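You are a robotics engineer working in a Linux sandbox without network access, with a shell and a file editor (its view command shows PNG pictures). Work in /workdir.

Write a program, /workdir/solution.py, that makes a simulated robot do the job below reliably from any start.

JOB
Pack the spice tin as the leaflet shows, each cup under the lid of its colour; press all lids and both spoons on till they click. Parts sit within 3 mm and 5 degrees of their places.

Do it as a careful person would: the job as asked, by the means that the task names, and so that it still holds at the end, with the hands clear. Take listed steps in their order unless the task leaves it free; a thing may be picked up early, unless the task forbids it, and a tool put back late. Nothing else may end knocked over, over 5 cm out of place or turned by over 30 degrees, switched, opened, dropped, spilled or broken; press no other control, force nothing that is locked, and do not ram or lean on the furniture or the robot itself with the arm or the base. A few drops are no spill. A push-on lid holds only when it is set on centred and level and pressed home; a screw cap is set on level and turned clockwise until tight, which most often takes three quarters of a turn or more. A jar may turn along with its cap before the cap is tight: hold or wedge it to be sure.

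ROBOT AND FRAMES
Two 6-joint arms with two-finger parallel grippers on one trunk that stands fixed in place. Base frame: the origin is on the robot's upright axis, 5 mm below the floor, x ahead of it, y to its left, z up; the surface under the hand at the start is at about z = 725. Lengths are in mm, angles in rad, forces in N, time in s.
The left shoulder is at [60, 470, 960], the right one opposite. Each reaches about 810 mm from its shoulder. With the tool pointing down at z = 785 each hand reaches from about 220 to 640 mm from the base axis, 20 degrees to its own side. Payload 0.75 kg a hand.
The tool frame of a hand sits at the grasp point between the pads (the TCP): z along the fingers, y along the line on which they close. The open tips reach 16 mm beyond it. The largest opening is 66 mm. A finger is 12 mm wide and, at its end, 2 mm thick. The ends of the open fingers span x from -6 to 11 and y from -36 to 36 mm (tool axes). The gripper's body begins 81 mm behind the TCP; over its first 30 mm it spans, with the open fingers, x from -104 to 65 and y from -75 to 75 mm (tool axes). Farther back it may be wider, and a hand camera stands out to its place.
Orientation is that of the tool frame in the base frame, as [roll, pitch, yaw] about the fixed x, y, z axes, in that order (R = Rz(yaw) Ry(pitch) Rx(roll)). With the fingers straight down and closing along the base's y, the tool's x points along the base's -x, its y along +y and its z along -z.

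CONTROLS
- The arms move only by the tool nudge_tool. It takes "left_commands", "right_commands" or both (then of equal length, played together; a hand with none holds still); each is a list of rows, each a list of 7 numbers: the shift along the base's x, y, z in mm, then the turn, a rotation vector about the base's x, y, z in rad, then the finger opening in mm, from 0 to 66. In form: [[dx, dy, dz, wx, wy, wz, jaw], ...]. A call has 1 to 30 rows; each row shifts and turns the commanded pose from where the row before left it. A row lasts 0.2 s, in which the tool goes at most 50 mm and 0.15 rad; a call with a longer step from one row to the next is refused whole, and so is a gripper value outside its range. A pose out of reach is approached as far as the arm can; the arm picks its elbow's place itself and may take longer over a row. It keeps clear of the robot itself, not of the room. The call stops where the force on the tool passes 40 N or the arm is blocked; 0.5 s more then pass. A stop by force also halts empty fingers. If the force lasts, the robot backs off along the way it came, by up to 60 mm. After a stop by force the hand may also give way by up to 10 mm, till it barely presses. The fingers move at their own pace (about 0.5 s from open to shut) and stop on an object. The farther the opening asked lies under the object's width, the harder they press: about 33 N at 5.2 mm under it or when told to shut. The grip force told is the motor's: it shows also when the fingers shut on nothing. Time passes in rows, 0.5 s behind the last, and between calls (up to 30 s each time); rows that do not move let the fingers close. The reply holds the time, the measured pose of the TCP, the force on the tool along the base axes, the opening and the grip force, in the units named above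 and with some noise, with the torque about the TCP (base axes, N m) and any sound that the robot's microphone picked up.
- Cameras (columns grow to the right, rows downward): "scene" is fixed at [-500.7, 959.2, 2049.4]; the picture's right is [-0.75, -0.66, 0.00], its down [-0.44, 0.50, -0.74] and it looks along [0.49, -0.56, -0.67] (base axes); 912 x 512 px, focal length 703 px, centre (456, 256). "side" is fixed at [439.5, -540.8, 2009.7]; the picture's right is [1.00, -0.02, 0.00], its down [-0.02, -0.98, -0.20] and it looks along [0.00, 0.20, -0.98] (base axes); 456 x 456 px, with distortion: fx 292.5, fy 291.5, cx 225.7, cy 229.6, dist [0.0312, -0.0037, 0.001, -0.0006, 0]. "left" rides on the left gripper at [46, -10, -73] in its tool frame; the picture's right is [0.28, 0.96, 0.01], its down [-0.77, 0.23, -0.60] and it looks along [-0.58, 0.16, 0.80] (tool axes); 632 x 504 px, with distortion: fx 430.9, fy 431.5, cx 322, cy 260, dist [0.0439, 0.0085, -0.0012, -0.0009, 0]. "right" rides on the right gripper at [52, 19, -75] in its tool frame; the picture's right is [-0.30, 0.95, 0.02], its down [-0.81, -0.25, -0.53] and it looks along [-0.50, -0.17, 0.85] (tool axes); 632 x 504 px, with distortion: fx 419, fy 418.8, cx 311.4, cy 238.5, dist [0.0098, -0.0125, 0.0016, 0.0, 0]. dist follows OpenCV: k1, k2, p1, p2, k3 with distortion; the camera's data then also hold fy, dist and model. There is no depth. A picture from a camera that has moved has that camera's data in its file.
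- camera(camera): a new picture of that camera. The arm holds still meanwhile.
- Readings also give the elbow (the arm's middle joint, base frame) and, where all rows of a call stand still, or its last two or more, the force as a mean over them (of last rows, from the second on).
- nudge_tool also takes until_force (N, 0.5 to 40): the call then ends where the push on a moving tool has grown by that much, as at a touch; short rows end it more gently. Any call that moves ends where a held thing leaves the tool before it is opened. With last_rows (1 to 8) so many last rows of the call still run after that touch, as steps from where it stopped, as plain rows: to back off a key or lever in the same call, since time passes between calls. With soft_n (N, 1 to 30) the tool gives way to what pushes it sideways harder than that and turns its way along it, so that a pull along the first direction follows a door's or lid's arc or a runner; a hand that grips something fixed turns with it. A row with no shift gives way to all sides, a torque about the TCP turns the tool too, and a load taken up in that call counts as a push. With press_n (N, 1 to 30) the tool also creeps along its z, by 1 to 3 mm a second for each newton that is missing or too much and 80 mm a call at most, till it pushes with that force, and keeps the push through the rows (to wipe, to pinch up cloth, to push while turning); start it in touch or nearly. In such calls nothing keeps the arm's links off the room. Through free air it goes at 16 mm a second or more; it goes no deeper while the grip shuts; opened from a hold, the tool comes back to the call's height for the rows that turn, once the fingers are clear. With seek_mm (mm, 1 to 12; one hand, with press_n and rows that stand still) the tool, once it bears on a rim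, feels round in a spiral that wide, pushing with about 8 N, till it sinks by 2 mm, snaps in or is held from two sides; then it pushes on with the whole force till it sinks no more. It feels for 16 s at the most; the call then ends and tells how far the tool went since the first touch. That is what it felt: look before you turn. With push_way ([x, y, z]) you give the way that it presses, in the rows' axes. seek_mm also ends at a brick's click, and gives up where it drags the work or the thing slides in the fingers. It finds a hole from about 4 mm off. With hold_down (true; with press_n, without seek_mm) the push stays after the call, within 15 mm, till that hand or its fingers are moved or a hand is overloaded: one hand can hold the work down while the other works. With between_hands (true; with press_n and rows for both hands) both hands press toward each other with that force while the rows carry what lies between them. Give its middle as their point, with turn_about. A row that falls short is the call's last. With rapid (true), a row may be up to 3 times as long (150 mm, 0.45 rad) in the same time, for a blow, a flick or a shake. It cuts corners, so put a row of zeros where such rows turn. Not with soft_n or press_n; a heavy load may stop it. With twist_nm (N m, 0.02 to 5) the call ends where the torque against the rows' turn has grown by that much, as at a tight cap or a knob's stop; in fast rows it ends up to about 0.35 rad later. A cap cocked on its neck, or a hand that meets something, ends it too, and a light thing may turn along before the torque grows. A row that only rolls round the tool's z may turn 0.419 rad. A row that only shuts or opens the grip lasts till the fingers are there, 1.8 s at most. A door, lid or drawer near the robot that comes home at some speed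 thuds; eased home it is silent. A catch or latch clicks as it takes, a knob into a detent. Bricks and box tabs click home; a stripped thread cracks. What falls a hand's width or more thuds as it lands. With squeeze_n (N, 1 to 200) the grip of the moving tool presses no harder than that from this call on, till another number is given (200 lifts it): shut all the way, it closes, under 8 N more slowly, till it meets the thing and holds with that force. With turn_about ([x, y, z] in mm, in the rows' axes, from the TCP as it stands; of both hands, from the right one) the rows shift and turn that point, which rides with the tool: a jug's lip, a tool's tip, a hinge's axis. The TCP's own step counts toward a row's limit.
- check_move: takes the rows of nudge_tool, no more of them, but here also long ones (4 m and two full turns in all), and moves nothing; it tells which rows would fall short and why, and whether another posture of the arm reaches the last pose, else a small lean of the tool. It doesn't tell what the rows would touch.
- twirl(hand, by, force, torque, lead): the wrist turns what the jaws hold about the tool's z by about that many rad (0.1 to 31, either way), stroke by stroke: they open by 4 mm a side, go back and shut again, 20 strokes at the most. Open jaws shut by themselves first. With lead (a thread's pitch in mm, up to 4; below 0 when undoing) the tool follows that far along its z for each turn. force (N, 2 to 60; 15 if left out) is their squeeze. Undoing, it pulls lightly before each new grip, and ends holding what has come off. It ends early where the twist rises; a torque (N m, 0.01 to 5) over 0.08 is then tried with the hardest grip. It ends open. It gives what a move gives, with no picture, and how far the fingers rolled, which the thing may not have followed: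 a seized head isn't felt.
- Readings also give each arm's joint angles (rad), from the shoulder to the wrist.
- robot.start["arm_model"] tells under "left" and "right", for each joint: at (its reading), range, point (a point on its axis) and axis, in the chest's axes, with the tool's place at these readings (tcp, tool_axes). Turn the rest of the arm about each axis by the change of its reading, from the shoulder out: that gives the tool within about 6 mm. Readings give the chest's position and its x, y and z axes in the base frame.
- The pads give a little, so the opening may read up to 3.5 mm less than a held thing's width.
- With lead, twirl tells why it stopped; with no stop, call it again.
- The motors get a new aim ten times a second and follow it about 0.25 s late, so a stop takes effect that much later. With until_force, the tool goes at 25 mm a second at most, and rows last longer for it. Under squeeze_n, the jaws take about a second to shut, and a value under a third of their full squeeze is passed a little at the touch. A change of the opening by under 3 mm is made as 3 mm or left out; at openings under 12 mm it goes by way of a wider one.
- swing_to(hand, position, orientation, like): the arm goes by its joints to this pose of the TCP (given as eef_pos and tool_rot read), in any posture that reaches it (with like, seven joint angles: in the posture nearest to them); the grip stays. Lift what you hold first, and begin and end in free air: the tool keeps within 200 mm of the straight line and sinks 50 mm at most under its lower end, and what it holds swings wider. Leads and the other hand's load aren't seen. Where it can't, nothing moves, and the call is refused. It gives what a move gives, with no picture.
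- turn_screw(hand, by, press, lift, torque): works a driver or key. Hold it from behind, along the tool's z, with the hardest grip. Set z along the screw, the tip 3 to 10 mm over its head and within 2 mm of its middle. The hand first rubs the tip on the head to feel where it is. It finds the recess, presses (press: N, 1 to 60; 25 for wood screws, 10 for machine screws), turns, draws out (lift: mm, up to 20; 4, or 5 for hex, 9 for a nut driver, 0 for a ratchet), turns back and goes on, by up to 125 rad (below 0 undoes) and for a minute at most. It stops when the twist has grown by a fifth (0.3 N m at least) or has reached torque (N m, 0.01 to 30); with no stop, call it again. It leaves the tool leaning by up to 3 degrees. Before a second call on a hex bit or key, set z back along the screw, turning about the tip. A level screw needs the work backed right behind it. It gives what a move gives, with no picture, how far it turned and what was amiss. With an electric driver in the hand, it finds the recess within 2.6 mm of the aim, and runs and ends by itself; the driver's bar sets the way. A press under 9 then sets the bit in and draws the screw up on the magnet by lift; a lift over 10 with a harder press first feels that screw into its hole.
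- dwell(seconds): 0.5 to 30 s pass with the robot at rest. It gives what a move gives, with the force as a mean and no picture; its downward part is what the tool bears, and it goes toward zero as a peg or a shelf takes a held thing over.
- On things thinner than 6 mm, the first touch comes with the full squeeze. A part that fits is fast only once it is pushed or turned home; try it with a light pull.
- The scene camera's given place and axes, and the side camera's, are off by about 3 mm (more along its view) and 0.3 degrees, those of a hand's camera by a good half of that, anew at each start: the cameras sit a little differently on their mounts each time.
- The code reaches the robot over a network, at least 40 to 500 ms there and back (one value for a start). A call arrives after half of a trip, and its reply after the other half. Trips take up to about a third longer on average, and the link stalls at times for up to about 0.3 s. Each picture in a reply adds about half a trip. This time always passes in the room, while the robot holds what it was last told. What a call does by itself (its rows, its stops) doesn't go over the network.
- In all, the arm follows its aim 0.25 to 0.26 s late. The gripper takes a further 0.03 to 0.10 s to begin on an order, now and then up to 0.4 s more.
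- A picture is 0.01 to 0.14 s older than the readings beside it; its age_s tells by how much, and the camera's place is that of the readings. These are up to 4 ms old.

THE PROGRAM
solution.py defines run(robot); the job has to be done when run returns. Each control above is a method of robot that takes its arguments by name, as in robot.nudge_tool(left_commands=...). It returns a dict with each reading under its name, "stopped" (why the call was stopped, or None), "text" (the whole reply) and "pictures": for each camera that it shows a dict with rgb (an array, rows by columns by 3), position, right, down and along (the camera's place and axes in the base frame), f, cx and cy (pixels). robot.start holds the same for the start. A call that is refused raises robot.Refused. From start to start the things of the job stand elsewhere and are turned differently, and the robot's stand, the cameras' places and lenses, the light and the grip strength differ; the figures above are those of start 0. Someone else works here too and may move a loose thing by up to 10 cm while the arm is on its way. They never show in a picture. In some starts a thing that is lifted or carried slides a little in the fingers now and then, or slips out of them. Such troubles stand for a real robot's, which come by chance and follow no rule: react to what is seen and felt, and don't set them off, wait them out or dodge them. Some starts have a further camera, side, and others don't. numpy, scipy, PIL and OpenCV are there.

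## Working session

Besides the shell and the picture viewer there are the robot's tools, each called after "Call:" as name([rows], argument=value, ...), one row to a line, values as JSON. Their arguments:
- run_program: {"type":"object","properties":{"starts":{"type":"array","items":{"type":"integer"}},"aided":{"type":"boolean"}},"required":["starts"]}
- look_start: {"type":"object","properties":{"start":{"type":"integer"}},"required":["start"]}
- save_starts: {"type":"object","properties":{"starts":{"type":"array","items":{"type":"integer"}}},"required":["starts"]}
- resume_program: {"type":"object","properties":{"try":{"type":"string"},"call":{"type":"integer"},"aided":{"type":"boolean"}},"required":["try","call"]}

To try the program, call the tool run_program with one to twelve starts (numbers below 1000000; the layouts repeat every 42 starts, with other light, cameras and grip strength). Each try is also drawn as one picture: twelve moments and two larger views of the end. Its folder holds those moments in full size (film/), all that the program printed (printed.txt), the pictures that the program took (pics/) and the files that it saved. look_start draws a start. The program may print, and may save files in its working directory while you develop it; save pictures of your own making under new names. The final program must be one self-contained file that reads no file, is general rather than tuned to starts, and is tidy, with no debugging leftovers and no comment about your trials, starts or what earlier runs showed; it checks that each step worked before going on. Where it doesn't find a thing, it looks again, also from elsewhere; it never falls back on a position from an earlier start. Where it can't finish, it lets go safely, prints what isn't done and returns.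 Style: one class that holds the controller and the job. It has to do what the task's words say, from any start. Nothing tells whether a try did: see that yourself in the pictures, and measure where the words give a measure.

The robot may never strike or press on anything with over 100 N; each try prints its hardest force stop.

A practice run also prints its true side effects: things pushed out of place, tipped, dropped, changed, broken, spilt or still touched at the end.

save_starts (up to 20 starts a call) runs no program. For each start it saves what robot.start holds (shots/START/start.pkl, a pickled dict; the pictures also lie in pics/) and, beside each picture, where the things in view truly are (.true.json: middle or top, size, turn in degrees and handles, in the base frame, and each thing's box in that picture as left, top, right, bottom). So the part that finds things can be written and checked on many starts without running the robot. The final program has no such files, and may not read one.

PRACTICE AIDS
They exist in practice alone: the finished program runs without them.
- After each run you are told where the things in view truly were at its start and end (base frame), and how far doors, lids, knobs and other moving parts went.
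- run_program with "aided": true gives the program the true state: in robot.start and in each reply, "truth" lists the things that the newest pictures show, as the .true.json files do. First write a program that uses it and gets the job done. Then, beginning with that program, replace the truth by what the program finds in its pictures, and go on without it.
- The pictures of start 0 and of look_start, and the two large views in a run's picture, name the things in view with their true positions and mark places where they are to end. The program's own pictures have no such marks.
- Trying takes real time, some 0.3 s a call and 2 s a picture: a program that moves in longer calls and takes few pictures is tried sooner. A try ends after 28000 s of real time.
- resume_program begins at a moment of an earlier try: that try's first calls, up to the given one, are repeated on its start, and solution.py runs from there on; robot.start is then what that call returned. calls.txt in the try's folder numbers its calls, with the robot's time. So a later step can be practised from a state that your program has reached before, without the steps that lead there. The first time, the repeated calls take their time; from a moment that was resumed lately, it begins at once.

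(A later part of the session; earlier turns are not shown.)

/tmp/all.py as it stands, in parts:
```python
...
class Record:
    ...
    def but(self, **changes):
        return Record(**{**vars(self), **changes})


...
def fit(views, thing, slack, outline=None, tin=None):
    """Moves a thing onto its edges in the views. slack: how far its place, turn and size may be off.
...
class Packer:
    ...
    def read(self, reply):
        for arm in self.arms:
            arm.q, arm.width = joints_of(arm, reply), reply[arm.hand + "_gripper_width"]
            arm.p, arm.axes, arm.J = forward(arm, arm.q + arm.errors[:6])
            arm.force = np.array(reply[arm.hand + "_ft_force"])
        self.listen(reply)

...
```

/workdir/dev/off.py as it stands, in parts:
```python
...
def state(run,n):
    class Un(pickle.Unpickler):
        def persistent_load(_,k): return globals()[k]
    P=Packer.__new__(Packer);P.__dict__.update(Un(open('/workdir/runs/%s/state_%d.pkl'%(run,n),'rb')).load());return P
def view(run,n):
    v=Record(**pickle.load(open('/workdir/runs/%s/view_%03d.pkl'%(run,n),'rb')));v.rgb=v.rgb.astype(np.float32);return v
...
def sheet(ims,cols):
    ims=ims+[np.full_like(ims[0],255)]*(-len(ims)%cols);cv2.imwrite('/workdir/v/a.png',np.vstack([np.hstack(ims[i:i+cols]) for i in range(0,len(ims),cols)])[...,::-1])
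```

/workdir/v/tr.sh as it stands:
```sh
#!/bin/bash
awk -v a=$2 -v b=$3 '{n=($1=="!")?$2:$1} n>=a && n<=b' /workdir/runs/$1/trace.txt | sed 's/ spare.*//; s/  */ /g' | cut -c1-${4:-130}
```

Call:
run_program(starts=[84,60,111,115,157,134,108,112,98,110,87,109], aided=true)

```text
start 84: the program ran to its end; ended at 1313 s after 821 calls; force stops 0; side effects: none; picture: runs/054_start84/film.png
truly, at the start (base frame, mm): round spice tin middle [425.0, -130.0, 754.0], turned 1.0 degrees; salt cup middle [438.0, -470.0, 747.0], turned -66.0 degrees; turmeric cup middle [562.0, -338.0, 747.0], turned -172.0 degrees; mustard cup middle [493.0, -369.0, 747.0], turned -179.0 degrees; chilli cup middle [495.0, -303.0, 747.0], turned 42.0 degrees; cardamom cup middle [529.0, -441.0, 747.0], turned 22.0 degrees; masala cup middle [423.0, -315.0, 747.0], turned -122.0 degrees; cumin cup middle [397.0, -383.0, 747.0], turned 148.0 degrees; white cup lid middle [498.0, 296.0, 739.0], turned 113.0 degrees; yellow cup lid middle [579.0, 277.0, 739.0], turned -145.0 degrees; black cup lid middle [527.0, 230.0, 739.0], turned -134.0 degrees; red cup lid middle [433.0, 237.0, 739.0], turned 148.0 degrees; green cup lid middle [554.0, 338.0, 739.0], turned -153.0 degrees; orange cup lid middle [441.0, 376.0, 739.0], turned -38.0 degrees; brown cup lid middle [437.0, 307.0, 739.0], turned 89.0 degrees; glass tin lid middle [479.0, 94.0, 747.0], turned -168.0 degrees
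truly, at the end (base frame, mm): round spice tin middle [399.0, -105.0, 754.0], turned -2.0 degrees; salt cup middle [400.0, -104.0, 747.0], turned -23.0 degrees; turmeric cup middle [373.0, -55.0, 747.0], turned -69.0 degrees; mustard cup middle [344.0, -102.0, 747.0], turned 163.0 degrees; chilli cup middle [370.0, -151.0, 747.0], turned 85.0 degrees; cardamom cup middle [425.0, -153.0, 747.0], turned 139.0 degrees; masala cup middle [454.0, -106.0, 747.0], turned -146.0 degrees; cumin cup middle [429.0, -57.0, 747.0], turned -171.0 degrees; white cup lid middle [400.0, -104.0, 769.0], turned 22.0 degrees; yellow cup lid middle [373.0, -55.0, 769.0], turned 154.0 degrees; black cup lid middle [344.0, -102.0, 769.0], turned -167.0 degrees; red cup lid middle [370.0, -151.0, 769.0], turned 116.0 degrees; green cup lid middle [425.0, -153.0, 769.0], turned 144.0 degrees; orange cup lid middle [454.0, -106.0, 769.0], turned -86.0 degrees; brown cup lid middle [429.0, -57.0, 769.0], turned 56.0 degrees; glass tin lid middle [399.0, -105.0, 791.0], turned 118.0 degrees
66 survey size 1.001 [ 431.2 -127.5  725.9] [504, 703]
T 626 r1/12 brown lid caught on an edge
ye1.8 668-687 tidy 2.0 1.4
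END 821 1312.8

start 60: the program ran to its end; ended at 1398 s after 798 calls; force stops 0; side effects: none; picture: runs/054_start60/film.png
truly, at the start (base frame, mm): round spice tin middle [494.0, -105.0, 757.0], turned -98.0 degrees; salt cup middle [541.0, -315.0, 750.0], turned -172.0 degrees; turmeric cup middle [448.0, -363.0, 750.0], turned 134.0 degrees; mustard cup middle [498.0, -410.0, 750.0], turned -81.0 degrees; chilli cup middle [382.0, -311.0, 750.0], turned -55.0 degrees; cardamom cup middle [446.0, -457.0, 750.0], turned -84.0 degrees; masala cup middle [458.0, -285.0, 750.0], turned -64.0 degrees; cumin cup middle [373.0, -411.0, 750.0], turned -150.0 degrees; white cup lid middle [425.0, 336.0, 741.0], turned -120.0 degrees; yellow cup lid middle [457.0, 276.0, 741.0], turned 155.0 degrees; black cup lid middle [501.0, 350.0, 741.0], turned -30.0 degrees; red cup lid middle [452.0, 403.0, 741.0], turned -47.0 degrees; green cup lid middle [347.0, 335.0, 741.0], turned -147.0 degrees; orange cup lid middle [368.0, 398.0, 741.0], turned 121.0 degrees; brown cup lid middle [393.0, 254.0, 741.0], turned -24.0 degrees; glass tin lid middle [470.0, 125.0, 750.0], turned -46.0 degrees
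truly, at the end (base frame, mm): round spice tin middle [382.0, -102.0, 757.0], turned -100.0 degrees; salt cup middle [383.0, -102.0, 750.0], turned -143.0 degrees; turmeric cup middle [328.0, -89.0, 750.0], turned 100.0 degrees; mustard cup middle [344.0, -143.0, 750.0], turned -39.0 degrees; chilli cup middle [400.0, -157.0, 750.0], turned 35.0 degrees; cardamom cup middle [439.0, -115.0, 750.0], turned -95.0 degrees; masala cup middle [423.0, -60.0, 750.0], turned -34.0 degrees; cumin cup middle [367.0, -47.0, 750.0], turned -60.0 degrees; white cup lid middle [383.0, -102.0, 773.0], turned 135.0 degrees; yellow cup lid middle [328.0, -89.0, 773.0], turned 170.0 degrees; black cup lid middle [344.0, -143.0, 773.0], turned -15.0 degrees; red cup lid middle [400.0, -157.0, 773.0], turned -62.0 degrees; green cup lid middle [439.0, -115.0, 773.0], turned 91.0 degrees; orange cup lid middle [423.0, -60.0, 773.0], turned 17.0 degrees; brown cup lid middle [367.0, -47.0, 773.0], turned -40.0 degrees; glass tin lid middle [382.0, -102.0, 795.0], turned -13.0 degrees
66 survey size 1.045 [ 493.9 -103.2  727.8] [568, 718]
T 418 l6/54 black lid caught on an edge
br2.8 628-653 tidy 2.6 1.5
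T 772 r7/18 second spoon caught on an edge
END 798 1397.4

start 111: the program ran to its end; ended at 1812 s after 943 calls; force stops 0; side effects: none; picture: runs/054_start111/film.png
truly, at the start (base frame, mm): round spice tin middle [510.0, -111.0, 745.0], turned -175.0 degrees; salt cup middle [590.0, -425.0, 739.0], turned -111.0 degrees; turmeric cup middle [582.0, -260.0, 739.0], turned -106.0 degrees; mustard cup middle [576.0, -332.0, 739.0], turned -54.0 degrees; chilli cup middle [638.0, -293.0, 739.0], turned -122.0 degrees; cardamom cup middle [517.0, -282.0, 739.0], turned -62.0 degrees; masala cup middle [514.0, -374.0, 739.0], turned -163.0 degrees; cumin cup middle [637.0, -379.0, 739.0], turned -73.0 degrees; white cup lid middle [564.0, 405.0, 730.0], turned -66.0 degrees; yellow cup lid middle [515.0, 270.0, 730.0], turned 50.0 degrees; black cup lid middle [610.0, 345.0, 730.0], turned 147.0 degrees; red cup lid middle [479.0, 387.0, 730.0], turned 52.0 degrees; green cup lid middle [475.0, 324.0, 730.0], turned -76.0 degrees; orange cup lid middle [543.0, 337.0, 730.0], turned 128.0 degrees; brown cup lid middle [590.0, 285.0, 730.0], turned -163.0 degrees; glass tin lid middle [590.0, 153.0, 738.0], turned 169.0 degrees
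truly, at the end (base frame, mm): round spice tin middle [468.0, -78.0, 745.0], turned -176.0 degrees; salt cup middle [470.0, -78.0, 738.0], turned -68.0 degrees; turmeric cup middle [474.0, -25.0, 738.0], turned -30.0 degrees; mustard cup middle [425.0, -47.0, 738.0], turned -100.0 degrees; chilli cup middle [421.0, -101.0, 738.0], turned -108.0 degrees; cardamom cup middle [465.0, -131.0, 738.0], turned -4.0 degrees; masala cup middle [512.0, -109.0, 738.0], turned 151.0 degrees; cumin cup middle [516.0, -56.0, 738.0], turned -59.0 degrees; white cup lid middle [470.0, -78.0, 760.0], turned -118.0 degrees; yellow cup lid middle [474.0, -25.0, 760.0], turned 32.0 degrees; black cup lid middle [425.0, -47.0, 760.0], turned 132.0 degrees; red cup lid middle [421.0, -101.0, 760.0], turned 25.0 degrees; green cup lid middle [465.0, -131.0, 760.0], turned -112.0 degrees; orange cup lid middle [512.0, -109.0, 760.0], turned 74.0 degrees; brown cup lid middle [516.0, -56.0, 760.0], turned 173.0 degrees; glass tin lid middle [468.0, -78.0, 780.0], turned 85.0 degrees
66 survey size 0.950 [ 515.  -104.3  714.4] [583, 732]
br2.6 ye2.7 bl2.3 re2.4 719-798 tidy 2.0 1.4
T 812 l6/60 glass lid sits askew in the fingers
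END 943 1812.0

start 115: the program ran to its end; ended at 1495 s after 918 calls; force stops 0; side effects: none; picture: runs/054_start115/film.png
truly, at the start (base frame, mm): round spice tin middle [422.0, -123.0, 748.0], turned 83.0 degrees; salt cup middle [441.0, -377.0, 741.0], turned 13.0 degrees; turmeric cup middle [380.0, -335.0, 741.0], turned -160.0 degrees; mustard cup middle [521.0, -445.0, 741.0], turned 100.0 degrees; chilli cup middle [446.0, -462.0, 741.0], turned -123.0 degrees; cardamom cup middle [545.0, -352.0, 741.0], turned 143.0 degrees; masala cup middle [350.0, -401.0, 741.0], turned 17.0 degrees; cumin cup middle [447.0, -306.0, 741.0], turned -34.0 degrees; white cup lid middle [573.0, 260.0, 732.0], turned 109.0 degrees; yellow cup lid middle [504.0, 390.0, 732.0], turned -35.0 degrees; black cup lid middle [452.0, 351.0, 732.0], turned 110.0 degrees; red cup lid middle [531.0, 331.0, 732.0], turned 132.0 degrees; green cup lid middle [578.0, 390.0, 732.0], turned 140.0 degrees; orange cup lid middle [596.0, 325.0, 732.0], turned 9.0 degrees; brown cup lid middle [504.0, 261.0, 732.0], turned 164.0 degrees; glass tin lid middle [528.0, 102.0, 740.0], turned 159.0 degrees
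truly, at the end (base frame, mm): round spice tin middle [415.0, -102.0, 748.0], turned 81.0 degrees; salt cup middle [416.0, -102.0, 741.0], turned 42.0 degrees; turmeric cup middle [358.0, -101.0, 741.0], turned 168.0 degrees; mustard cup middle [385.0, -150.0, 741.0], turned 159.0 degrees; chilli cup middle [443.0, -153.0, 741.0], turned -11.0 degrees; cardamom cup middle [474.0, -104.0, 741.0], turned 126.0 degrees; masala cup middle [446.0, -53.0, 741.0], turned 135.0 degrees; cumin cup middle [388.0, -51.0, 741.0], turned 50.0 degrees; white cup lid middle [416.0, -102.0, 764.0], turned 24.0 degrees; yellow cup lid middle [358.0, -101.0, 764.0], turned -125.0 degrees; black cup lid middle [385.0, -150.0, 764.0], turned 19.0 degrees; red cup lid middle [443.0, -153.0, 764.0], turned 21.0 degrees; green cup lid middle [474.0, -104.0, 764.0], turned 50.0 degrees; orange cup lid middle [446.0, -53.0, 764.0], turned -84.0 degrees; brown cup lid middle [388.0, -51.0, 764.0], turned 87.0 degrees; glass tin lid middle [415.0, -102.0, 786.0], turned 177.0 degrees
66 survey size 1.047 [ 421.  -123.9  718.8] [499, 695]
T 430 r1/0 yellow lid caught on an edge
T 694 l3/48 brown lid caught on an edge
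br1.8 741-760 tidy 1.6 1.4
T 859 r7/48 first spoon caught on an edge
T 884 r7/48 first spoon caught on an edge
END 918 1494.7

start 157: the program ran to its end; ended at 1534 s after 896 calls; force stops 0; side effects: none; picture: runs/054_start157/film.png
truly, at the start (base frame, mm): round spice tin middle [422.0, -123.0, 748.0], turned 83.0 degrees; salt cup middle [441.0, -377.0, 741.0], turned 13.0 degrees; turmeric cup middle [380.0, -335.0, 741.0], turned -160.0 degrees; mustard cup middle [521.0, -445.0, 741.0], turned 100.0 degrees; chilli cup middle [446.0, -462.0, 741.0], turned -123.0 degrees; cardamom cup middle [545.0, -352.0, 741.0], turned 143.0 degrees; masala cup middle [350.0, -401.0, 741.0], turned 17.0 degrees; cumin cup middle [447.0, -306.0, 741.0], turned -34.0 degrees; white cup lid middle [573.0, 260.0, 732.0], turned 109.0 degrees; yellow cup lid middle [504.0, 390.0, 732.0], turned -35.0 degrees; black cup lid middle [452.0, 351.0, 732.0], turned 111.0 degrees; red cup lid middle [531.0, 331.0, 732.0], turned 132.0 degrees; green cup lid middle [578.0, 390.0, 732.0], turned 140.0 degrees; orange cup lid middle [596.0, 325.0, 732.0], turned 9.0 degrees; brown cup lid middle [504.0, 261.0, 732.0], turned 164.0 degrees; glass tin lid middle [528.0, 102.0, 740.0], turned 159.0 degrees
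truly, at the end (base frame, mm): round spice tin middle [420.0, -95.0, 748.0], turned 82.0 degrees; salt cup middle [420.0, -95.0, 741.0], turned 40.0 degrees; turmeric cup middle [364.0, -109.0, 741.0], turned -177.0 degrees; mustard cup middle [405.0, -151.0, 741.0], turned -170.0 degrees; chilli cup middle [460.0, -138.0, 741.0], turned -170.0 degrees; cardamom cup middle [478.0, -80.0, 741.0], turned 156.0 degrees; masala cup middle [438.0, -39.0, 741.0], turned 152.0 degrees; cumin cup middle [381.0, -53.0, 741.0], turned 70.0 degrees; white cup lid middle [420.0, -95.0, 764.0], turned 19.0 degrees; yellow cup lid middle [364.0, -109.0, 764.0], turned -126.0 degrees; black cup lid middle [405.0, -151.0, 764.0], turned 21.0 degrees; red cup lid middle [460.0, -138.0, 764.0], turned 25.0 degrees; green cup lid middle [478.0, -80.0, 764.0], turned 34.0 degrees; orange cup lid middle [438.0, -39.0, 764.0], turned -95.0 degrees; brown cup lid middle [381.0, -53.0, 764.0], turned 88.0 degrees; glass tin lid middle [420.0, -95.0, 786.0], turned -166.0 degrees
66 survey size 1.048 [ 420.5 -124.3  717.5] [499, 695]
T 659 l3/48 brown lid caught on an edge
br3.9 ye2.9 wh2.2 713-772 tidy 1.8 1.6
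END 896 1533.8

start 134: the program ran to its end; ended at 445 s after 199 calls; force stops 0; side effects: none; picture: runs/054_start134/film.png
truly, at the start (base frame, mm): round spice tin middle [505.0, -58.0, 746.0], turned -86.0 degrees; salt cup middle [491.0, -238.0, 740.0], turned -83.0 degrees; turmeric cup middle [557.0, -385.0, 740.0], turned 15.0 degrees; mustard cup middle [476.0, -325.0, 740.0], turned -84.0 degrees; chilli cup middle [615.0, -330.0, 740.0], turned 42.0 degrees; cardamom cup middle [619.0, -265.0, 740.0], turned -153.0 degrees; masala cup middle [562.0, -212.0, 740.0], turned 174.0 degrees; cumin cup middle [552.0, -281.0, 740.0], turned -5.0 degrees; white cup lid middle [491.0, 318.0, 731.0], turned -45.0 degrees; yellow cup lid middle [514.0, 384.0, 731.0], turned -84.0 degrees; black cup lid middle [568.0, 322.0, 731.0], turned -91.0 degrees; red cup lid middle [451.0, 371.0, 731.0], turned 10.0 degrees; green cup lid middle [593.0, 381.0, 731.0], turned 87.0 degrees; orange cup lid middle [533.0, 453.0, 731.0], turned -102.0 degrees; brown cup lid middle [452.0, 439.0, 731.0], turned -141.0 degrees; glass tin lid middle [559.0, 182.0, 739.0], turned 25.0 degrees
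truly, at the end (base frame, mm): round spice tin middle [453.0, -16.0, 746.0], turned -88.0 degrees; salt cup middle [454.0, -16.0, 739.0], turned -67.0 degrees; turmeric cup middle [557.0, -385.0, 740.0], turned 15.0 degrees; mustard cup middle [476.0, -325.0, 740.0], turned -84.0 degrees; chilli cup middle [615.0, -330.0, 740.0], turned 42.0 degrees; cardamom cup middle [619.0, -265.0, 740.0], turned -153.0 degrees; masala cup middle [562.0, -212.0, 740.0], turned 174.0 degrees; cumin cup middle [552.0, -281.0, 740.0], turned -5.0 degrees; white cup lid middle [491.0, 318.0, 731.0], turned -45.0 degrees; yellow cup lid middle [514.0, 384.0, 731.0], turned -84.0 degrees; black cup lid middle [568.0, 322.0, 731.0], turned -91.0 degrees; red cup lid middle [451.0, 371.0, 731.0], turned 10.0 degrees; green cup lid middle [593.0, 381.0, 731.0], turned 87.0 degrees; orange cup lid middle [533.0, 453.0, 731.0], turned -102.0 degrees; brown cup lid middle [452.0, 439.0, 731.0], turned -141.0 degrees; glass tin lid middle [559.0, 182.0, 739.0], turned 25.0 degrees
66 survey size 0.948 [508.2 -67.2 716.7] [602, 699]
  seek 76 80 tin [ 98.5 -12.7   0.1] tilt 0.00
  seek 149 153 white cup [ 0.6 -0.2 -0.8] tilt 0.00
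  seek 190 198 white cup [187.  -14.9  -5. ] tilt 0.65
T 198  white cup cannot be reached
T 198  white cup cannot be reached
T 198  white cup cannot be reached
T 198  white cup cannot be reached
T 198  white cup cannot be reached
T 198  white cup cannot be reached
T 198  white cup cannot be reached
T 198  white cup cannot be reached
Stopped because the white cup cannot be reached. Not packed: white cup, yellow cup, black cup, red cup, green cup, orange cup, brown cup, white lid, yellow lid, black lid, red lid, green lid, orange lid, brown lid, glass lid, first spoon, second spoon.
END 199 444.6

start 108: the program ran to its end; ended at 1520 s after 886 calls; force stops 0; side effects: none; picture: runs/054_start108/film.png
truly, at the start (base frame, mm): round spice tin middle [583.0, -83.0, 747.0], turned -75.0 degrees; salt cup middle [439.0, -353.0, 740.0], turned 172.0 degrees; turmeric cup middle [477.0, -247.0, 740.0], turned 134.0 degrees; mustard cup middle [545.0, -232.0, 740.0], turned -101.0 degrees; chilli cup middle [515.0, -384.0, 740.0], turned -73.0 degrees; cardamom cup middle [585.0, -347.0, 740.0], turned 23.0 degrees; masala cup middle [619.0, -257.0, 740.0], turned -109.0 degrees; cumin cup middle [514.0, -320.0, 740.0], turned -3.0 degrees; white cup lid middle [643.0, 413.0, 732.0], turned -99.0 degrees; yellow cup lid middle [535.0, 369.0, 732.0], turned 143.0 degrees; black cup lid middle [629.0, 285.0, 732.0], turned -96.0 degrees; red cup lid middle [597.0, 342.0, 732.0], turned 59.0 degrees; green cup lid middle [580.0, 420.0, 732.0], turned 62.0 degrees; orange cup lid middle [554.0, 290.0, 732.0], turned -90.0 degrees; brown cup lid middle [673.0, 354.0, 732.0], turned -100.0 degrees; glass tin lid middle [585.0, 159.0, 740.0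], turned 50.0 degrees
truly, at the end (base frame, mm): round spice tin middle [477.0, -69.0, 747.0], turned -77.0 degrees; salt cup middle [477.0, -69.0, 740.0], turned -158.0 degrees; turmeric cup middle [441.0, -104.0, 740.0], turned 148.0 degrees; mustard cup middle [490.0, -118.0, 740.0], turned -26.0 degrees; chilli cup middle [527.0, -82.0, 740.0], turned -118.0 degrees; cardamom cup middle [515.0, -33.0, 740.0], turned 53.0 degrees; masala cup middle [465.0, -19.0, 740.0], turned -35.0 degrees; cumin cup middle [427.0, -54.0, 740.0], turned -34.0 degrees; white cup lid middle [477.0, -69.0, 761.0], turned -146.0 degrees; yellow cup lid middle [441.0, -104.0, 761.0], turned 117.0 degrees; black cup lid middle [490.0, -118.0, 761.0], turned -169.0 degrees; red cup lid middle [527.0, -82.0, 761.0], turned 14.0 degrees; green cup lid middle [515.0, -33.0, 761.0], turned 32.0 degrees; orange cup lid middle [465.0, -19.0, 761.0], turned -151.0 degrees; brown cup lid middle [427.0, -54.0, 761.0], turned -130.0 degrees; glass tin lid middle [477.0, -69.0, 781.0], turned 43.0 degrees
66 survey size 0.933 [580.3 -88.8 717.6] [644, 763]
T 572 l7/6 fingers missed the green lid
  seek 575 579 green lid [  0.5 -70.5   0. ] tilt 0.00
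T 579 l7/6 green lid was moved
re2.0 br2.0 695-730 tidy 2.5 1.5
T 793 l7/54 second spoon lies off its place
T 793 l7/54 second spoon did not click
T 818 r4/0 second spoon caught on an edge
END 886 1520.3

start 112: the program ran to its end; ended at 1394 s after 818 calls; force stops 0; side effects: none; picture: runs/054_start112/film.png
truly, at the start (base frame, mm): round spice tin middle [487.0, -20.0, 740.0], turned 38.0 degrees; salt cup middle [512.0, -232.0, 733.0], turned -66.0 degrees; turmeric cup middle [628.0, -199.0, 733.0], turned -35.0 degrees; mustard cup middle [563.0, -187.0, 733.0], turned 92.0 degrees; chilli cup middle [662.0, -269.0, 733.0], turned 56.0 degrees; cardamom cup middle [614.0, -327.0, 733.0], turned 90.0 degrees; masala cup middle [585.0, -255.0, 733.0], turned 43.0 degrees; cumin cup middle [535.0, -329.0, 733.0], turned 70.0 degrees; white cup lid middle [514.0, 425.0, 724.0], turned 68.0 degrees; yellow cup lid middle [386.0, 320.0, 724.0], turned 146.0 degrees; black cup lid middle [363.0, 406.0, 724.0], turned 180.0 degrees; red cup lid middle [397.0, 479.0, 724.0], turned -96.0 degrees; green cup lid middle [471.0, 480.0, 724.0], turned -76.0 degrees; orange cup lid middle [435.0, 414.0, 724.0], turned 67.0 degrees; brown cup lid middle [483.0, 365.0, 724.0], turned 180.0 degrees; glass tin lid middle [488.0, 223.0, 733.0], turned 59.0 degrees
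truly, at the end (base frame, mm): round spice tin middle [475.0, -65.0, 740.0], turned 37.0 degrees; salt cup middle [475.0, -65.0, 733.0], turned -52.0 degrees; turmeric cup middle [434.0, -105.0, 733.0], turned -21.0 degrees; mustard cup middle [489.0, -120.0, 733.0], turned 167.0 degrees; chilli cup middle [530.0, -80.0, 733.0], turned 42.0 degrees; cardamom cup middle [517.0, -25.0, 733.0], turned 121.0 degrees; masala cup middle [462.0, -9.0, 733.0], turned 117.0 degrees; cumin cup middle [420.0, -49.0, 733.0], turned 41.0 degrees; white cup lid middle [475.0, -65.0, 756.0], turned 83.0 degrees; yellow cup lid middle [434.0, -105.0, 756.0], turned 146.0 degrees; black cup lid middle [489.0, -120.0, 756.0], turned 135.0 degrees; red cup lid middle [530.0, -80.0, 756.0], turned -119.0 degrees; green cup lid middle [517.0, -25.0, 756.0], turned 179.0 degrees; orange cup lid middle [462.0, -9.0, 756.0], turned 92.0 degrees; brown cup lid middle [420.0, -49.0, 756.0], turned 105.0 degrees; glass tin lid middle [475.0, -65.0, 778.0], turned 43.0 degrees
66 survey size 1.027 [491.2 -16.5 712.4] [626, 650]
br3.2 605-625 tidy 2.1 1.2
644-649 tidy 2.1 1.2
END 818 1393.8

start 98: the program ran to its end; ended at 1401 s after 839 calls; force stops 0; side effects: none; picture: runs/054_start98/film.png
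truly, at the start (base frame, mm): round spice tin middle [505.0, -150.0, 742.0], turned -112.0 degrees; salt cup middle [357.0, -417.0, 735.0], turned 45.0 degrees; turmeric cup middle [508.0, -369.0, 735.0], turned 143.0 degrees; mustard cup middle [413.0, -478.0, 735.0], turned -102.0 degrees; chilli cup middle [463.0, -311.0, 735.0], turned 99.0 degrees; cardamom cup middle [434.0, -383.0, 735.0], turned 167.0 degrees; masala cup middle [382.0, -322.0, 735.0], turned -157.0 degrees; cumin cup middle [495.0, -456.0, 735.0], turned -94.0 degrees; white cup lid middle [516.0, 211.0, 727.0], turned -114.0 degrees; yellow cup lid middle [539.0, 347.0, 727.0], turned -118.0 degrees; black cup lid middle [498.0, 297.0, 727.0], turned 43.0 degrees; red cup lid middle [576.0, 256.0, 727.0], turned 173.0 degrees; green cup lid middle [595.0, 190.0, 727.0], turned 165.0 degrees; orange cup lid middle [604.0, 328.0, 727.0], turned -3.0 degrees; brown cup lid middle [641.0, 238.0, 727.0], turned -116.0 degrees; glass tin lid middle [522.0, 62.0, 735.0], turned -36.0 degrees
truly, at the end (base frame, mm): round spice tin middle [507.0, -149.0, 742.0], turned -112.0 degrees; salt cup middle [507.0, -148.0, 735.0], turned 61.0 degrees; turmeric cup middle [524.0, -96.0, 735.0], turned -172.0 degrees; mustard cup middle [470.0, -111.0, 735.0], turned -147.0 degrees; chilli cup middle [455.0, -162.0, 735.0], turned 100.0 degrees; cardamom cup middle [493.0, -201.0, 735.0], turned -132.0 degrees; masala cup middle [547.0, -188.0, 735.0], turned -36.0 degrees; cumin cup middle [560.0, -136.0, 735.0], turned -81.0 degrees; white cup lid middle [507.0, -148.0, 757.0], turned -171.0 degrees; yellow cup lid middle [524.0, -96.0, 757.0], turned -178.0 degrees; black cup lid middle [470.0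, -111.0, 757.0], turned -17.0 degrees; red cup lid middle [455.0, -162.0, 757.0], turned 116.0 degrees; green cup lid middle [493.0, -201.0, 757.0], turned 105.0 degrees; orange cup lid middle [547.0, -188.0, 757.0], turned -77.0 degrees; brown cup lid middle [560.0, -136.0, 757.0], turned 168.0 degrees; glass tin lid middle [507.0, -149.0, 778.0], turned -106.0 degrees
66 survey size 0.977 [ 503.6 -144.2  715.4] [550, 757]
670-674 tidy 2.3 1.5
  ! 684 {'stopped': 'stopped in row 8 (right hand): the held thing left the tool; the commanded pose is
T 684 r19/72 right arm was stopped: stopped in row 8 (right
  seek 690 695 glass lid [-3.9  1.4  2.3] tilt 0.00
695-700 tidy 2.3 1.3
719-723 tidy 2.3 1.3
END 839 1400.9

start 110: the program ran to its end; ended at 1394 s after 812 calls; force stops 0; side effects: none; picture: runs/054_start110/film.png
truly, at the start (base frame, mm): round spice tin middle [468.0, -157.0, 760.0], turned -93.0 degrees; salt cup middle [412.0, -449.0, 752.0], turned 29.0 degrees; turmeric cup middle [348.0, -335.0, 752.0], turned 73.0 degrees; mustard cup middle [424.0, -305.0, 752.0], turned 22.0 degrees; chilli cup middle [405.0, -376.0, 752.0], turned -155.0 degrees; cardamom cup middle [330.0, -405.0, 752.0], turned -132.0 degrees; masala cup middle [482.0, -447.0, 752.0], turned -42.0 degrees; cumin cup middle [479.0, -370.0, 752.0], turned -24.0 degrees; white cup lid middle [625.0, 350.0, 743.0], turned -33.0 degrees; yellow cup lid middle [503.0, 238.0, 743.0], turned -9.0 degrees; black cup lid middle [555.0, 374.0, 743.0], turned -91.0 degrees; red cup lid middle [571.0, 292.0, 743.0], turned -107.0 degrees; green cup lid middle [586.0, 216.0, 743.0], turned 158.0 degrees; orange cup lid middle [653.0, 273.0, 743.0], turned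 -31.0 degrees; brown cup lid middle [505.0, 316.0, 743.0], turned 81.0 degrees; glass tin lid middle [528.0, 60.0, 752.0], turned 120.0 degrees
truly, at the end (base frame, mm): round spice tin middle [469.0, -156.0, 760.0], turned -93.0 degrees; salt cup middle [468.0, -157.0, 752.0], turned 74.0 degrees; turmeric cup middle [413.0, -142.0, 752.0], turned 28.0 degrees; mustard cup middle [427.0, -200.0, 752.0], turned 52.0 degrees; chilli cup middle [485.0, -214.0, 752.0], turned -48.0 degrees; cardamom cup middle [527.0, -170.0, 752.0], turned -104.0 degrees; masala cup middle [510.0, -112.0, 752.0], turned 18.0 degrees; cumin cup middle [454.0, -99.0, 752.0], turned 67.0 degrees; white cup lid middle [468.0, -157.0, 776.0], turned -92.0 degrees; yellow cup lid middle [413.0, -142.0, 776.0], turned -56.0 degrees; black cup lid middle [427.0, -200.0, 776.0], turned -166.0 degrees; red cup lid middle [485.0, -214.0, 776.0], turned 177.0 degrees; green cup lid middle [527.0, -170.0, 776.0], turned 101.0 degrees; orange cup lid middle [510.0, -112.0, 776.0], turned -92.0 degrees; brown cup lid middle [454.0, -99.0, 776.0], turned 21.0 degrees; glass tin lid middle [469.0, -156.0, 799.0], turned 166.0 degrees
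66 survey size 1.078 [ 462.5 -156.2  727.1] [510, 744]
669-673 tidy 2.1 1.4
END 812 1393.6

start 87: the program ran to its end; ended at 1359 s after 845 calls; force stops 0; side effects: none; picture: runs/054_start87/film.png
truly, at the start (base frame, mm): round spice tin middle [448.0, -84.0, 742.0], turned -97.0 degrees; salt cup middle [500.0, -393.0, 736.0], turned -80.0 degrees; turmeric cup middle [504.0, -311.0, 736.0], turned 41.0 degrees; mustard cup middle [423.0, -298.0, 736.0], turned 124.0 degrees; chilli cup middle [354.0, -295.0, 736.0], turned -139.0 degrees; cardamom cup middle [413.0, -361.0, 736.0], turned 95.0 degrees; masala cup middle [360.0, -419.0, 736.0], turned -165.0 degrees; cumin cup middle [414.0, -466.0, 736.0], turned -151.0 degrees; white cup lid middle [412.0, 385.0, 727.0], turned -138.0 degrees; yellow cup lid middle [345.0, 388.0, 727.0], turned -80.0 degrees; black cup lid middle [461.0, 326.0, 727.0], turned 33.0 degrees; red cup lid middle [386.0, 330.0, 727.0], turned 15.0 degrees; green cup lid middle [306.0, 333.0, 727.0], turned 143.0 degrees; orange cup lid middle [426.0, 277.0, 727.0], turned -131.0 degrees; brown cup lid middle [340.0, 267.0, 727.0], turned -84.0 degrees; glass tin lid middle [418.0, 120.0, 735.0], turned 124.0 degrees
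truly, at the end (base frame, mm): round spice tin middle [336.0, -79.0, 742.0], turned -98.0 degrees; salt cup middle [336.0, -78.0, 735.0], turned -36.0 degrees; turmeric cup middle [285.0, -93.0, 735.0], turned 40.0 degrees; mustard cup middle [323.0, -131.0, 735.0], turned 171.0 degrees; chilli cup middle [376.0, -116.0, 735.0], turned -34.0 degrees; cardamom cup middle [389.0, -64.0, 735.0], turned 94.0 degrees; masala cup middle [350.0, -26.0, 735.0], turned -106.0 degrees; cumin cup middle [298.0, -41.0, 735.0], turned 159.0 degrees; white cup lid middle [336.0, -78.0, 757.0], turned 115.0 degrees; yellow cup lid middle [285.0, -93.0, 757.0], turned -63.0 degrees; black cup lid middle [323.0, -131.0, 757.0], turned 47.0 degrees; red cup lid middle [376.0, -116.0, 757.0], turned 61.0 degrees; green cup lid middle [389.0, -64.0, 757.0], turned 44.0 degrees; orange cup lid middle [350.0, -26.0, 757.0], turned -162.0 degrees; brown cup lid middle [298.0, -41.0, 757.0], turned -108.0 degrees; glass tin lid middle [336.0, -79.0, 777.0], turned 16.0 degrees
66 survey size 0.969 [447.9 -83.6 714.2] [547, 675]
T 168 r0/12 fingers missed the black cup
  seek 171 175 black cup [62.   9.9 -1.2] tilt 0.00
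T 175 r0/12 black cup was moved
T 481 l4/48 red lid caught on an edge
T 485 l4/48 red lid sits askew in the fingers
T 489 l4/48 red lid sits askew in the fingers
  seek 503 508 red lid [ 0.  -0.8  1. ] tilt 0.00
wh1.9 br1.6 672-707 tidy 2.0 1.1
T 750 l7/18 fingers did not get down to the second spoon
END 845 1359.4

start 109: the program ran to its end; ended at 2394 s after 1157 calls; force stops 0; side effects: none; picture: runs/054_start109/film.png
truly, at the start (base frame, mm): round spice tin middle [585.0, -143.0, 748.0], turned -72.0 degrees; salt cup middle [527.0, -367.0, 741.0], turned 56.0 degrees; turmeric cup middle [656.0, -320.0, 741.0], turned 172.0 degrees; mustard cup middle [549.0, -443.0, 741.0], turned -47.0 degrees; chilli cup middle [674.0, -424.0, 741.0], turned -100.0 degrees; cardamom cup middle [607.0, -402.0, 741.0], turned -173.0 degrees; masala cup middle [582.0, -285.0, 741.0], turned -108.0 degrees; cumin cup middle [625.0, -473.0, 741.0], turned 127.0 degrees; white cup lid middle [345.0, 331.0, 732.0], turned -106.0 degrees; yellow cup lid middle [425.0, 224.0, 732.0], turned 87.0 degrees; black cup lid middle [380.0, 272.0, 732.0], turned -121.0 degrees; red cup lid middle [521.0, 301.0, 732.0], turned -141.0 degrees; green cup lid middle [457.0, 360.0, 732.0], turned 83.0 degrees; orange cup lid middle [444.0, 287.0, 732.0], turned -127.0 degrees; brown cup lid middle [493.0, 229.0, 732.0], turned -170.0 degrees; glass tin lid middle [514.0, 75.0, 741.0], turned -48.0 degrees
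truly, at the end (base frame, mm): round spice tin middle [546.0, -153.0, 748.0], turned -72.0 degrees; salt cup middle [547.0, -152.0, 741.0], turned 73.0 degrees; turmeric cup middle [598.0, -181.0, 741.0], turned 143.0 degrees; mustard cup middle [597.0, -122.0, 741.0], turned -2.0 degrees; chilli cup middle [545.0, -93.0, 741.0], turned -11.0 degrees; cardamom cup middle [495.0, -124.0, 741.0], turned 160.0 degrees; masala cup middle [497.0, -183.0, 741.0], turned -137.0 degrees; cumin cup middle [548.0, -210.0, 741.0], turned -109.0 degrees; white cup lid middle [547.0, -152.0, 765.0], turned 135.0 degrees; yellow cup lid middle [598.0, -181.0, 765.0], turned 103.0 degrees; black cup lid middle [597.0, -122.0, 765.0], turned 105.0 degrees; red cup lid middle [545.0, -93.0, 765.0], turned 129.0 degrees; green cup lid middle [495.0, -124.0, 765.0], turned 98.0 degrees; orange cup lid middle [497.0, -183.0, 765.0], turned -114.0 degrees; brown cup lid middle [548.0, -210.0, 765.0], turned -169.0 degrees; glass tin lid middle [546.0, -153.0, 787.0], turned -27.0 degrees
66 survey size 1.055 [ 577.8 -145.1  715.5] [611, 803]
T 93 r0/12 white cup sits askew in the fingers
T 97 r0/12 white cup sits askew in the fingers
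T 101 r0/12 white cup sits askew in the fingers
  seek 114 118 white cup [10.4  2.4  0.1] tilt 0.00
T 131 r3/12 white cup sits askew in the fingers
T 135 r3/12 white cup sits askew in the fingers
T 139 r3/12 white cup sits askew in the fingers
  seek 152 156 white cup [ 6.7  0.5 -0. ] tilt 0.00
  ! 195 {'stopped': 'stopped in row 9 (right hand): the held thing left the tool; the commanded pose is
T 195 r1/36 right arm was stopped: stopped in row 9 (right
  seek 201 205 yellow cup [-0.7  0.4  3.4] tilt 0.00
T 304 r2/48 red cup could not be lined up
T 802 r1/6 brown lid caught on an edge
re1.8 re1.9 825-867 tidy 1.3 1.4
T 877 l12/24 fingers did not get down to the glass lid
877-882 tidy 1.3 1.0
T 893 l13/24 fingers did not get down to the glass lid
893-898 tidy 1.3 1.3
917-922 tidy 1.3 1.4
T 984 l8/27 thing is in the way of the second spoon
T 990 l8/27 thing is in the way of the second spoon
T 996 l8/27 thing is in the way of the second spoon
T 1002 l8/27 thing is in the way of the second spoon
T 1008 l8/27 thing is in the way of the second spoon
T 1014 l8/27 thing is in the way of the second spoon
T 1020 l8/27 thing is in the way of the second spoon
  seek 1029 1034 second spoon [0.1 0.6 4.1] tilt 0.00
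T 1121 r4/48 first spoon lies off its place
T 1121 r4/48 first spoon did not click
END 1157 2393.6
```

```bash
cd /workdir; bash v/tr.sh 054_start134 66 199 135 | grep -v "TRANSFER\|cannot be reached\|DONE white cup >" | head -120
```

```text
67 182.7 r goal [480.2 -95.3 903.3] miss [-0.8 -1.1 -0.9] [-2.1 6.1 0.2] F [-14.2 -13.5 -0.4] w 66.0
 69 SEE [508.1 -67.5 716.9] head 0.0 ti ti []
70 186.5 r goal [458.4 -29.4 799.6] miss [-0.1 0. 1.3] [-1.8 0.4 6.5] F [3.8 3.1 5.1] w 0.0
 74 GUIDE [-0.5 0.1 0.3] to [0] calls 4
75 197.0 r goal [397.7 18.8 779.5] miss [-0.1 -1.3 -1.2] [-5.5 3.8 -0.2] F [-2.6 -3.6 4.1] w 0.0
76 199.1 r goal [397.6 17.6 818.3] miss [-0.7 -0.9 -0.8] [ 5.3 -0.3 -1.3] F [ 0.8 -1.3 -7.2] w 0.0
77 201.3 r goal [323.6 -8.8 976.7] miss [-0. 0.9 3.2] [ 3.8 -1.5 1.7] F [-2.6 -5.2 -8.4] w 65.6
79 204.9 r goal [ 416.7 -151.7 976.7] miss [1.1 0.8 0.7] [ 4.6 -6.7 -0.7] F [15. 13.6 1.4] w 65.6
81 207.9 r goal [536.9 -99.8 894.3] miss [-1.7 -1.1 -2. ] [-7.1 3. 2.9] F [-18.3 -11.3 -1.1] w 65.6
 83 SEE [553.1 -37.6 717.4] head 0.0 ti []
84 211.7 r goal [490. -33.5 799.6] miss [-0. -0.6 0.5] [-2.6 -1.6 2.2] F [ 0.6 -0.3 4.8] w 0.0
 88 GUIDE [-0.8 -0.7 -0.3] to [0] calls 4
89 223.2 r goal [391.5 -21.6 778.9] miss [7.2 1.9 9.3] [ 16.6 -15.4 -4.2] F [14.5 12.7 -2.7] w 0.0
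90 226.1 r goal [398.7 -19.7 828.2] miss [-4.8 -1.6 -7.9] [-13.6 11.7 7.6] F [ 0.8 0.3 -8.7] w 0.0
91 229.6 r goal [333.1 -8.3 976.7] miss [-0.7 -0.1 -3. ] [-1.7 2.2 4.5] F [-11.8 -23.1 -7.8] w 65.6
93 233.1 r goal [ 424.4 -152.4 976.7] miss [ 0.6 -0.3 0.2] [-6.3 2.2 0.4] F [ 6.4 6.9 -2.9] w 65.6
95 236.2 r goal [451.9 -49.5 904.9] miss [-1.3 -0.6 -2. ] [-3.5 3.5 5.4] F [-16. -17.2 -1.7] w 65.6
 97 SEE [473.4 -27.2 717.3] head 0.0 ti ti []
98 239.8 r goal [411.4 -19. 800. ] miss [ 0.6 -0. 0.9] [-1.5 -1.7 4.8] F [3.2 3.6 5.1] w 0.0
 102 GUIDE [-0.1 0.1 -0.3] to [0] calls 4
103 247.8 r goal [384. -15.6 779.3] miss [2.7 0.2 2.9] [ 5.1 -4.5 4.5] F [15.4 18.5 -5.3] w 0.0
104 250.0 r goal [386.7 -15.3 822.2] miss [-2.7 -0.8 -3.5] [-6.1 4.3 -4.5] F [-0.8 -2. -8.9] w 0.0
105 252.3 r goal [323.6 -8.8 976.7] miss [-0.3 0.2 0.1] [ 0.8 -2.5 2.8] F [ 2.6 2.4 -6.1] w 65.6
107 255.8 r goal [ 416.7 -151.7 976.7] miss [0.5 0.2 0.4] [ 3.2 -4.7 1.7] F [13.9 13.1 1.1] w 65.6
109 289.5 r goal [ 469.1 -259.6 829.5] miss [ 1.2 -0.5 0.6] [-0.5 1.2 1.7] F [2.8 2.3 6. ] w 65.6
112 292.5 r goal [ 490.6 -247.2 782.8] miss [-3.5 -1.7 -2.6] [-3.3 10.5 0.3] F [-12.5 -6.4 4. ] w 62.8
113 294.0 r goal [ 490.7 -247.1 777.8] miss [1.2 0.8 1.2] [ 1.8 -3.8 0.1] F [-14.6 -7.7 3.4] w 62.8
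114 295.5 r goal [ 490.7 -247.1 773.8] miss [2.4 1.5 2.8] [ 2. -5.1 2.1] F [3.3 2.4 5.7] w 62.8
115 297.1 r goal [ 490.6 -247.2 766.1] miss [1.4 0.9 1.3] [ 1.2 -3. 0.8] F [3.7 2.9 4.8] w 62.8
116 298.6 r goal [ 490.5 -247.2 763.1] miss [0.6 0.9 0.7] [ 0.4 -1. 2.1] F [4.3 3.3 5.2] w 62.8
 116 GUIDE [0.6 0.9 0.7] to [0] calls 4
118 302.3 r goal [ 491.5 -246.3 836.7] miss [-1.4 -1.6 -2.2] [-5.6 5.2 -0.7] F [ -1.9 -0.2 -11. ] w 49.6
 119 HOLD white cup w 49.6 [0. 0.7 0. ] [-3.4 11.3 0.5]
120 305.1 r goal [407.4 -34.3 836.7] miss [-1.1 -0.5 -1.9] [ 2.4 1.7 -1.7] F [-12.6 -17.6 0.1] w 49.6
 121 HOLD white cup w 49.6 [-0.3 0. 0.3] [-3.2 -4.9 0.5]
 121 SEE [456.9 -24.9 717.5] head 225.0 ti []
122 307.2 r goal [457.8 -24.5 828.9] miss [-0.1 -1.1 -1.4] [-4.9 2.3 0.7] F [-16.7 -17.7 -0.8] w 49.6
123 308.9 r goal [457.9 -24.3 810.2] miss [ 0.8 -0.1 1.8] [ 4.3 -2.2 0.7] F [4.2 4.8 5.5] w 49.6
 123 GUIDE [ 0.9 0.1 48. ] to [46.1] calls 1
124 310.4 r goal [457.8 -24.5 807.2] miss [1. 0.4 1.6] [ 0.5 -0.3 0.4] F [3.9 4.2 5.1] w 49.6
125 311.8 r goal [457.8 -24.5 804.7] miss [ 0.4 -0.1 0.9] [-1. 0.9 0.4] F [3.6 2.9 5.6] w 49.6
 127 GUIDE [0.5 0.3 1.4] to [2] calls 4
 128 GUIDE [-0.1 0. 25.9] to [26.1] calls 1
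 129 HOLD white cup w 49.6 [ 0.2 0. -0.1] [-1.1 3. 0.2]
131 318.7 r goal [458.1 -24.4 770. ] miss [-0.9 -0.7 -1.8] [-5.4 2.4 1.4] F [-14.6 -14.6 4.2] w 49.6
132 319.7 r goal [458.2 -24.2 766.9] miss [-1. -0.3 -0.7] [-0.6 3.2 -0.9] F [-17. -17.6 2.7] w 49.6
133 321.0 r goal [458.4 -24.1 763.9] miss [-0.6 -0.3 0.3] [-0.1 1.6 1.1] F [-16.6 -18. 4. ] w 49.6
 133 GUIDE [-0.7 -0.3 0.3] to [0.] calls 4
135 324.3 r goal [459.2 -24.5 804.3] miss [ 0.1 -0.6 -0.4] [-2.5 2.2 -0.1] F [-1.7 -1.3 -8.6] w 57.6
136 326.2 r goal [361.1 -95.1 891.7] miss [1.8 1.1 1.4] [ 4.8 0.9 -5.8] F [11.8 13.7 -2. ] w 65.6
 137 SEE [456.9 -24.9 717.5] head 225.0 [0.7]
138 328.6 r goal [325.6 -8.4 976.7] miss [-0. 0.1 -1.1] [-3.2 0.7 3.7] F [-11.3 -21. -7.6] w 65.6
140 332.1 r goal [ 418.3 -151.5 976.7] miss [1. 0.6 0.6] [ 1.2 -3.9 -4. ] F [15. 14.3 1.3] w 65.6
142 336.4 r goal [341.2 -52.8 891.7] miss [-0.6 -0.8 -0.4] [-3.1 2.4 -1.2] F [ -7.1 -13.3 0.4] w 65.6
144 339.4 r goal [ 395.8 -127.5 891.7] miss [1. 0.6 0.9] [ 0.7 -4.7 -4. ] F [-10.1 -6.9 -0.5] w 65.6
 145 SEE [457.5 -24.7 717.6] head 225.0 ti [0.7]
146 342.5 r goal [341.8 -52. 891.7] miss [-1.4 -0.6 -1.6] [0.5 2.6 7.1] F [ -8.8 -14.3 -2. ] w 65.6
148 345.4 r goal [ 396.5 -126.7 891.7] miss [0.7 1.1 1.3] [ 1.2 -2.8 -2.1] F [-7.8 -5.1 0.5] w 65.6
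 149 SEE [457.3 -24.7 717.8] head 225.0 ti [0.7]
150 348.9 r goal [325.3 -8.6 976.7] miss [ 1. -0.1 -1.6] [ 0.1 -0.3 3.4] F [-11.1 -22.8 -6.6] w 65.6
152 352.4 r goal [ 418.1 -151.6 976.7] miss [0.5 0.7 0.9] [ 3. -1. -1.8] F [15.5 13.3 1.3] w 65.6
 153 DONE white cup r1/24 >
154 361.1 r goal [439.9 -42.6 829.3] miss [ 1.3 0.4 -0.5] [3.5 0. 1. ] F [2.9 3. 5.6] w 65.6
157 364.1 r goal [456.9 -25.4 783.2] miss [-1.3 -1.5 -1.2] [-2.8 2.5 1.2] F [-5.8 -6.6 4.6] w 62.4
158 365.5 r goal [456.9 -25.4 778.2] miss [ 0.8 0.5 -0.1] [-0.7 -0.9 -0.6] F [-16.5 -18.4 3.7] w 62.4
 161 GUIDE [ 0.4 0.3 -0. ] to [0] calls 4
163 373.4 r goal [457.3 -23.9 836.8] miss [ 1.2 -0.3 0.3] [-0. -1.3 -2.2] F [ 4.3 5.3 -9. ] w 49.6
 164 HOLD white cup w 49.6 [-0.6 0.7 -0. ] [-6.7 -4.2 1. ]
165 375.1 r goal [408.2 -33.8 836.8] miss [0.8 0.6 1.5] [2.3 0.8 2.4] F [15.2 18.3 -4.6] w 49.6
 166 HOLD white cup w 49.6 [-0.1 0.1 0.1] [-4.1 -2.4 0.6]
 166 SEE [456.9 -25. 717.5] head 225.0 ti ti []
167 377.2 r goal [457.8 -24.6 828.7] miss [-0.9 -0.8 -1.8] [ 3.5 1. -6.1] F [-17.5 -18.4 0.3] w 49.6
168 378.9 r goal [457.9 -24.8 809.3] miss [-0.8 -1.8 -2.4] [-16.2 5.8 3.2] F [-12.4 -14.8 2.2] w 49.6
 168 GUIDE [-1. -2.5 43.7] to [46.1] calls 1
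169 380.5 r goal [457.8 -24.6 803.8] miss [1.6 1.8 0.4] [ 4.8 -4.6 3.1] F [4.9 6.1 4.6] w 49.6
170 382.0 r goal [457.6 -24.8 801.3] miss [1.2 1.4 1.7] [ 1.8 -1.3 0.1] F [18.8 22.1 -5.1] w 49.6
171 383.4 r goal [457.6 -24.9 799.3] miss [0.7 0.7 1.4] [-0.4 0.5 1.1] F [18.1 21.1 -5.4] w 49.6
 171 GUIDE [0.7 0.7 3.4] to [2] calls 3
172 385.5 r goal [458.3 -24.2 810.7] miss [-1.1 -1. -0.9] [-0.9 3.3 1.2] F [-4.6 -5.5 3.5] w 49.6
173 386.8 r goal [458. -24.6 806.3] miss [-0.6 -0.8 -0.4] [-3.2 -1.2 1.2] F [-14.5 -17.3 2.5] w 49.6
174 388.0 r goal [457.9 -24.5 803.8] miss [-0.4 -0.8 -0.1] [-0. 0.1 0.2] F [-14. -15.7 2.5] w 49.6
175 389.3 r goal [457.9 -24.5 801.3] miss [-0.2 -0.6 -0.1] [ 0.4 -0.4 0.1] F [-14.5 -17.5 3.6] w 49.6
176 390.5 r goal [457.9 -24.5 799.3] miss [ 0.5 0.2 -0.2] [ 0.4 -0.3 -0.3] F [-12.1 -14.7 2.7] w 49.6
 176 GUIDE [0.5 0.3 1.8] to [2] calls 4
 177 GUIDE [ 2.2 2.4 29.6] to [26.1] calls 1
 178 HOLD white cup w 49.6 [ 0.1 -0.1 -0.1] [ 0.1 2. -0. ]
179 394.1 r goal [457.7 -24.7 772.1] miss [ 0.1 0.4 -0.2] [ 1.7 -1.1 4.2] F [0.5 2.3 3.9] w 49.6
182 397.8 r goal [457.6 -24.8 763.1] miss [0. 0.6 0.4] [ 0.3 -0.7 2.4] F [7.1 7.6 5.6] w 49.6
 182 GUIDE [0.1 0.6 0.4] to [0.] calls 4
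184 400.9 r goal [457.5 -24.3 803.1] miss [-0.4 -1.2 -0.4] [-6.4 2.4 -1.6] F [-1.7 -1.6 -8.2] w 57.6
185 402.8 r goal [361.1 -95.2 891.7] miss [1. 1.7 2. ] [ 5.6 -5. 1.5] F [13. 13.6 -1.2] w 65.6
 186 SEE [455.8 -25.9 718.8] head 225.0 ti [0.6]
187 405.1 r goal [340.2 -53.3 891.7] miss [-0.8 -1.7 -1.9] [-6.2 4.5 4.8] F [ -8.7 -15.3 -1.4] w 65.6
189 408.0 r goal [ 394.9 -128. 891.7] miss [ 1.8 -0.1 1.6] [ 2.6 -2.8 -0.8] F [-12. -9.3 -1.3] w 65.6
 190 SEE [455.7 -25.7 718. ] head 225.0 ti ti [0.6]
191 411.5 r goal [324.4 -8.7 976.7] miss [ 1. -0.2 -1.2] [-3.9 3.8 2.8] F [ -9.2 -20.5 -6.7] w 65.6
193 415.0 r goal [ 417.4 -151.7 976.7] miss [1.3 1.6 1.7] [ 1.7 -10.2 -1.2] F [15.7 14.1 1.5] w 65.6
195 425.0 r goal [324.4 -9.3 976.7] miss [-0.3 -0.7 -0.9] [-4.9 3.7 5. ] F [-11.2 -21.8 -8.2] w 65.6
197 428.5 r goal [ 417.2 -152.3 976.7] miss [0.9 1.1 0.9] [ 5. -6.4 -0.7] F [15.7 13.7 2.1] w 65.6
 198 DONE white cup r1/24 >
199 444.6 r goal [ 330. -339.5 1085. ] miss [1.3 0.5 1.4] [-0.1 -3. -0. ] F [12.1 6.4 5.4] w 65.6
```

```bash
cd /workdir; cat > /tmp/c.py <<'E'
exec(open('/workdir/dev/off.py').read())
run='054_start134';P=state(run,153);c=P.cups[0];print(c.at,P.tin.at,P.size)
ims=[]
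for n in (137,143,145,186,151,153):
    v=view(run,n);t=c.but();r=fit([v],t,[1.5,1.5,0,0,0,.02,0],tin=P.tin);w=P.tin.but();r2=fit([v],w,[1.5,1.5,0,0,0,.02,0],tin=P.tin)
    print(n,r,t.at-c.at,r2);ims.append(v.rgb.clip(0,255).astype(np.uint8)[::1,::1])
sheet([cv2.resize(i,None,fx=.75,fy=.75) for i in ims],3)
E
python /tmp/c.py
```

```text
[457.29 -25.22 720.86] [457.33 -24.71 717.82] 0.9477513701977001
137 (np.float64(0.5785714285714286), 1.0) [0.36 0.21 0.  ] (np.float64(0.6171171171171171), 0.8671875)
143 (np.float64(0.7071428571428572), 1.0) [0.   0.01 0.  ] (np.float64(0.7181818181818181), 0.859375)
145 (np.float64(0.5357142857142857), 1.0) [-0.17  0.44  0.  ] (np.float64(0.6045454545454545), 0.859375)
186 (np.float64(0.5928571428571429), 1.0) [0.56 1.19 0.  ] (np.float64(0.6061946902654868), 0.8828125)
151 (np.float64(0.5928571428571429), 1.0) [ 0.04 -0.14  0.  ] (np.float64(0.8515625), 1.0)
153 (np.float64(0.6214285714285714), 1.0) [-0.36 -2.23  0.  ] (np.float64(0.71484375), 1.0)
```

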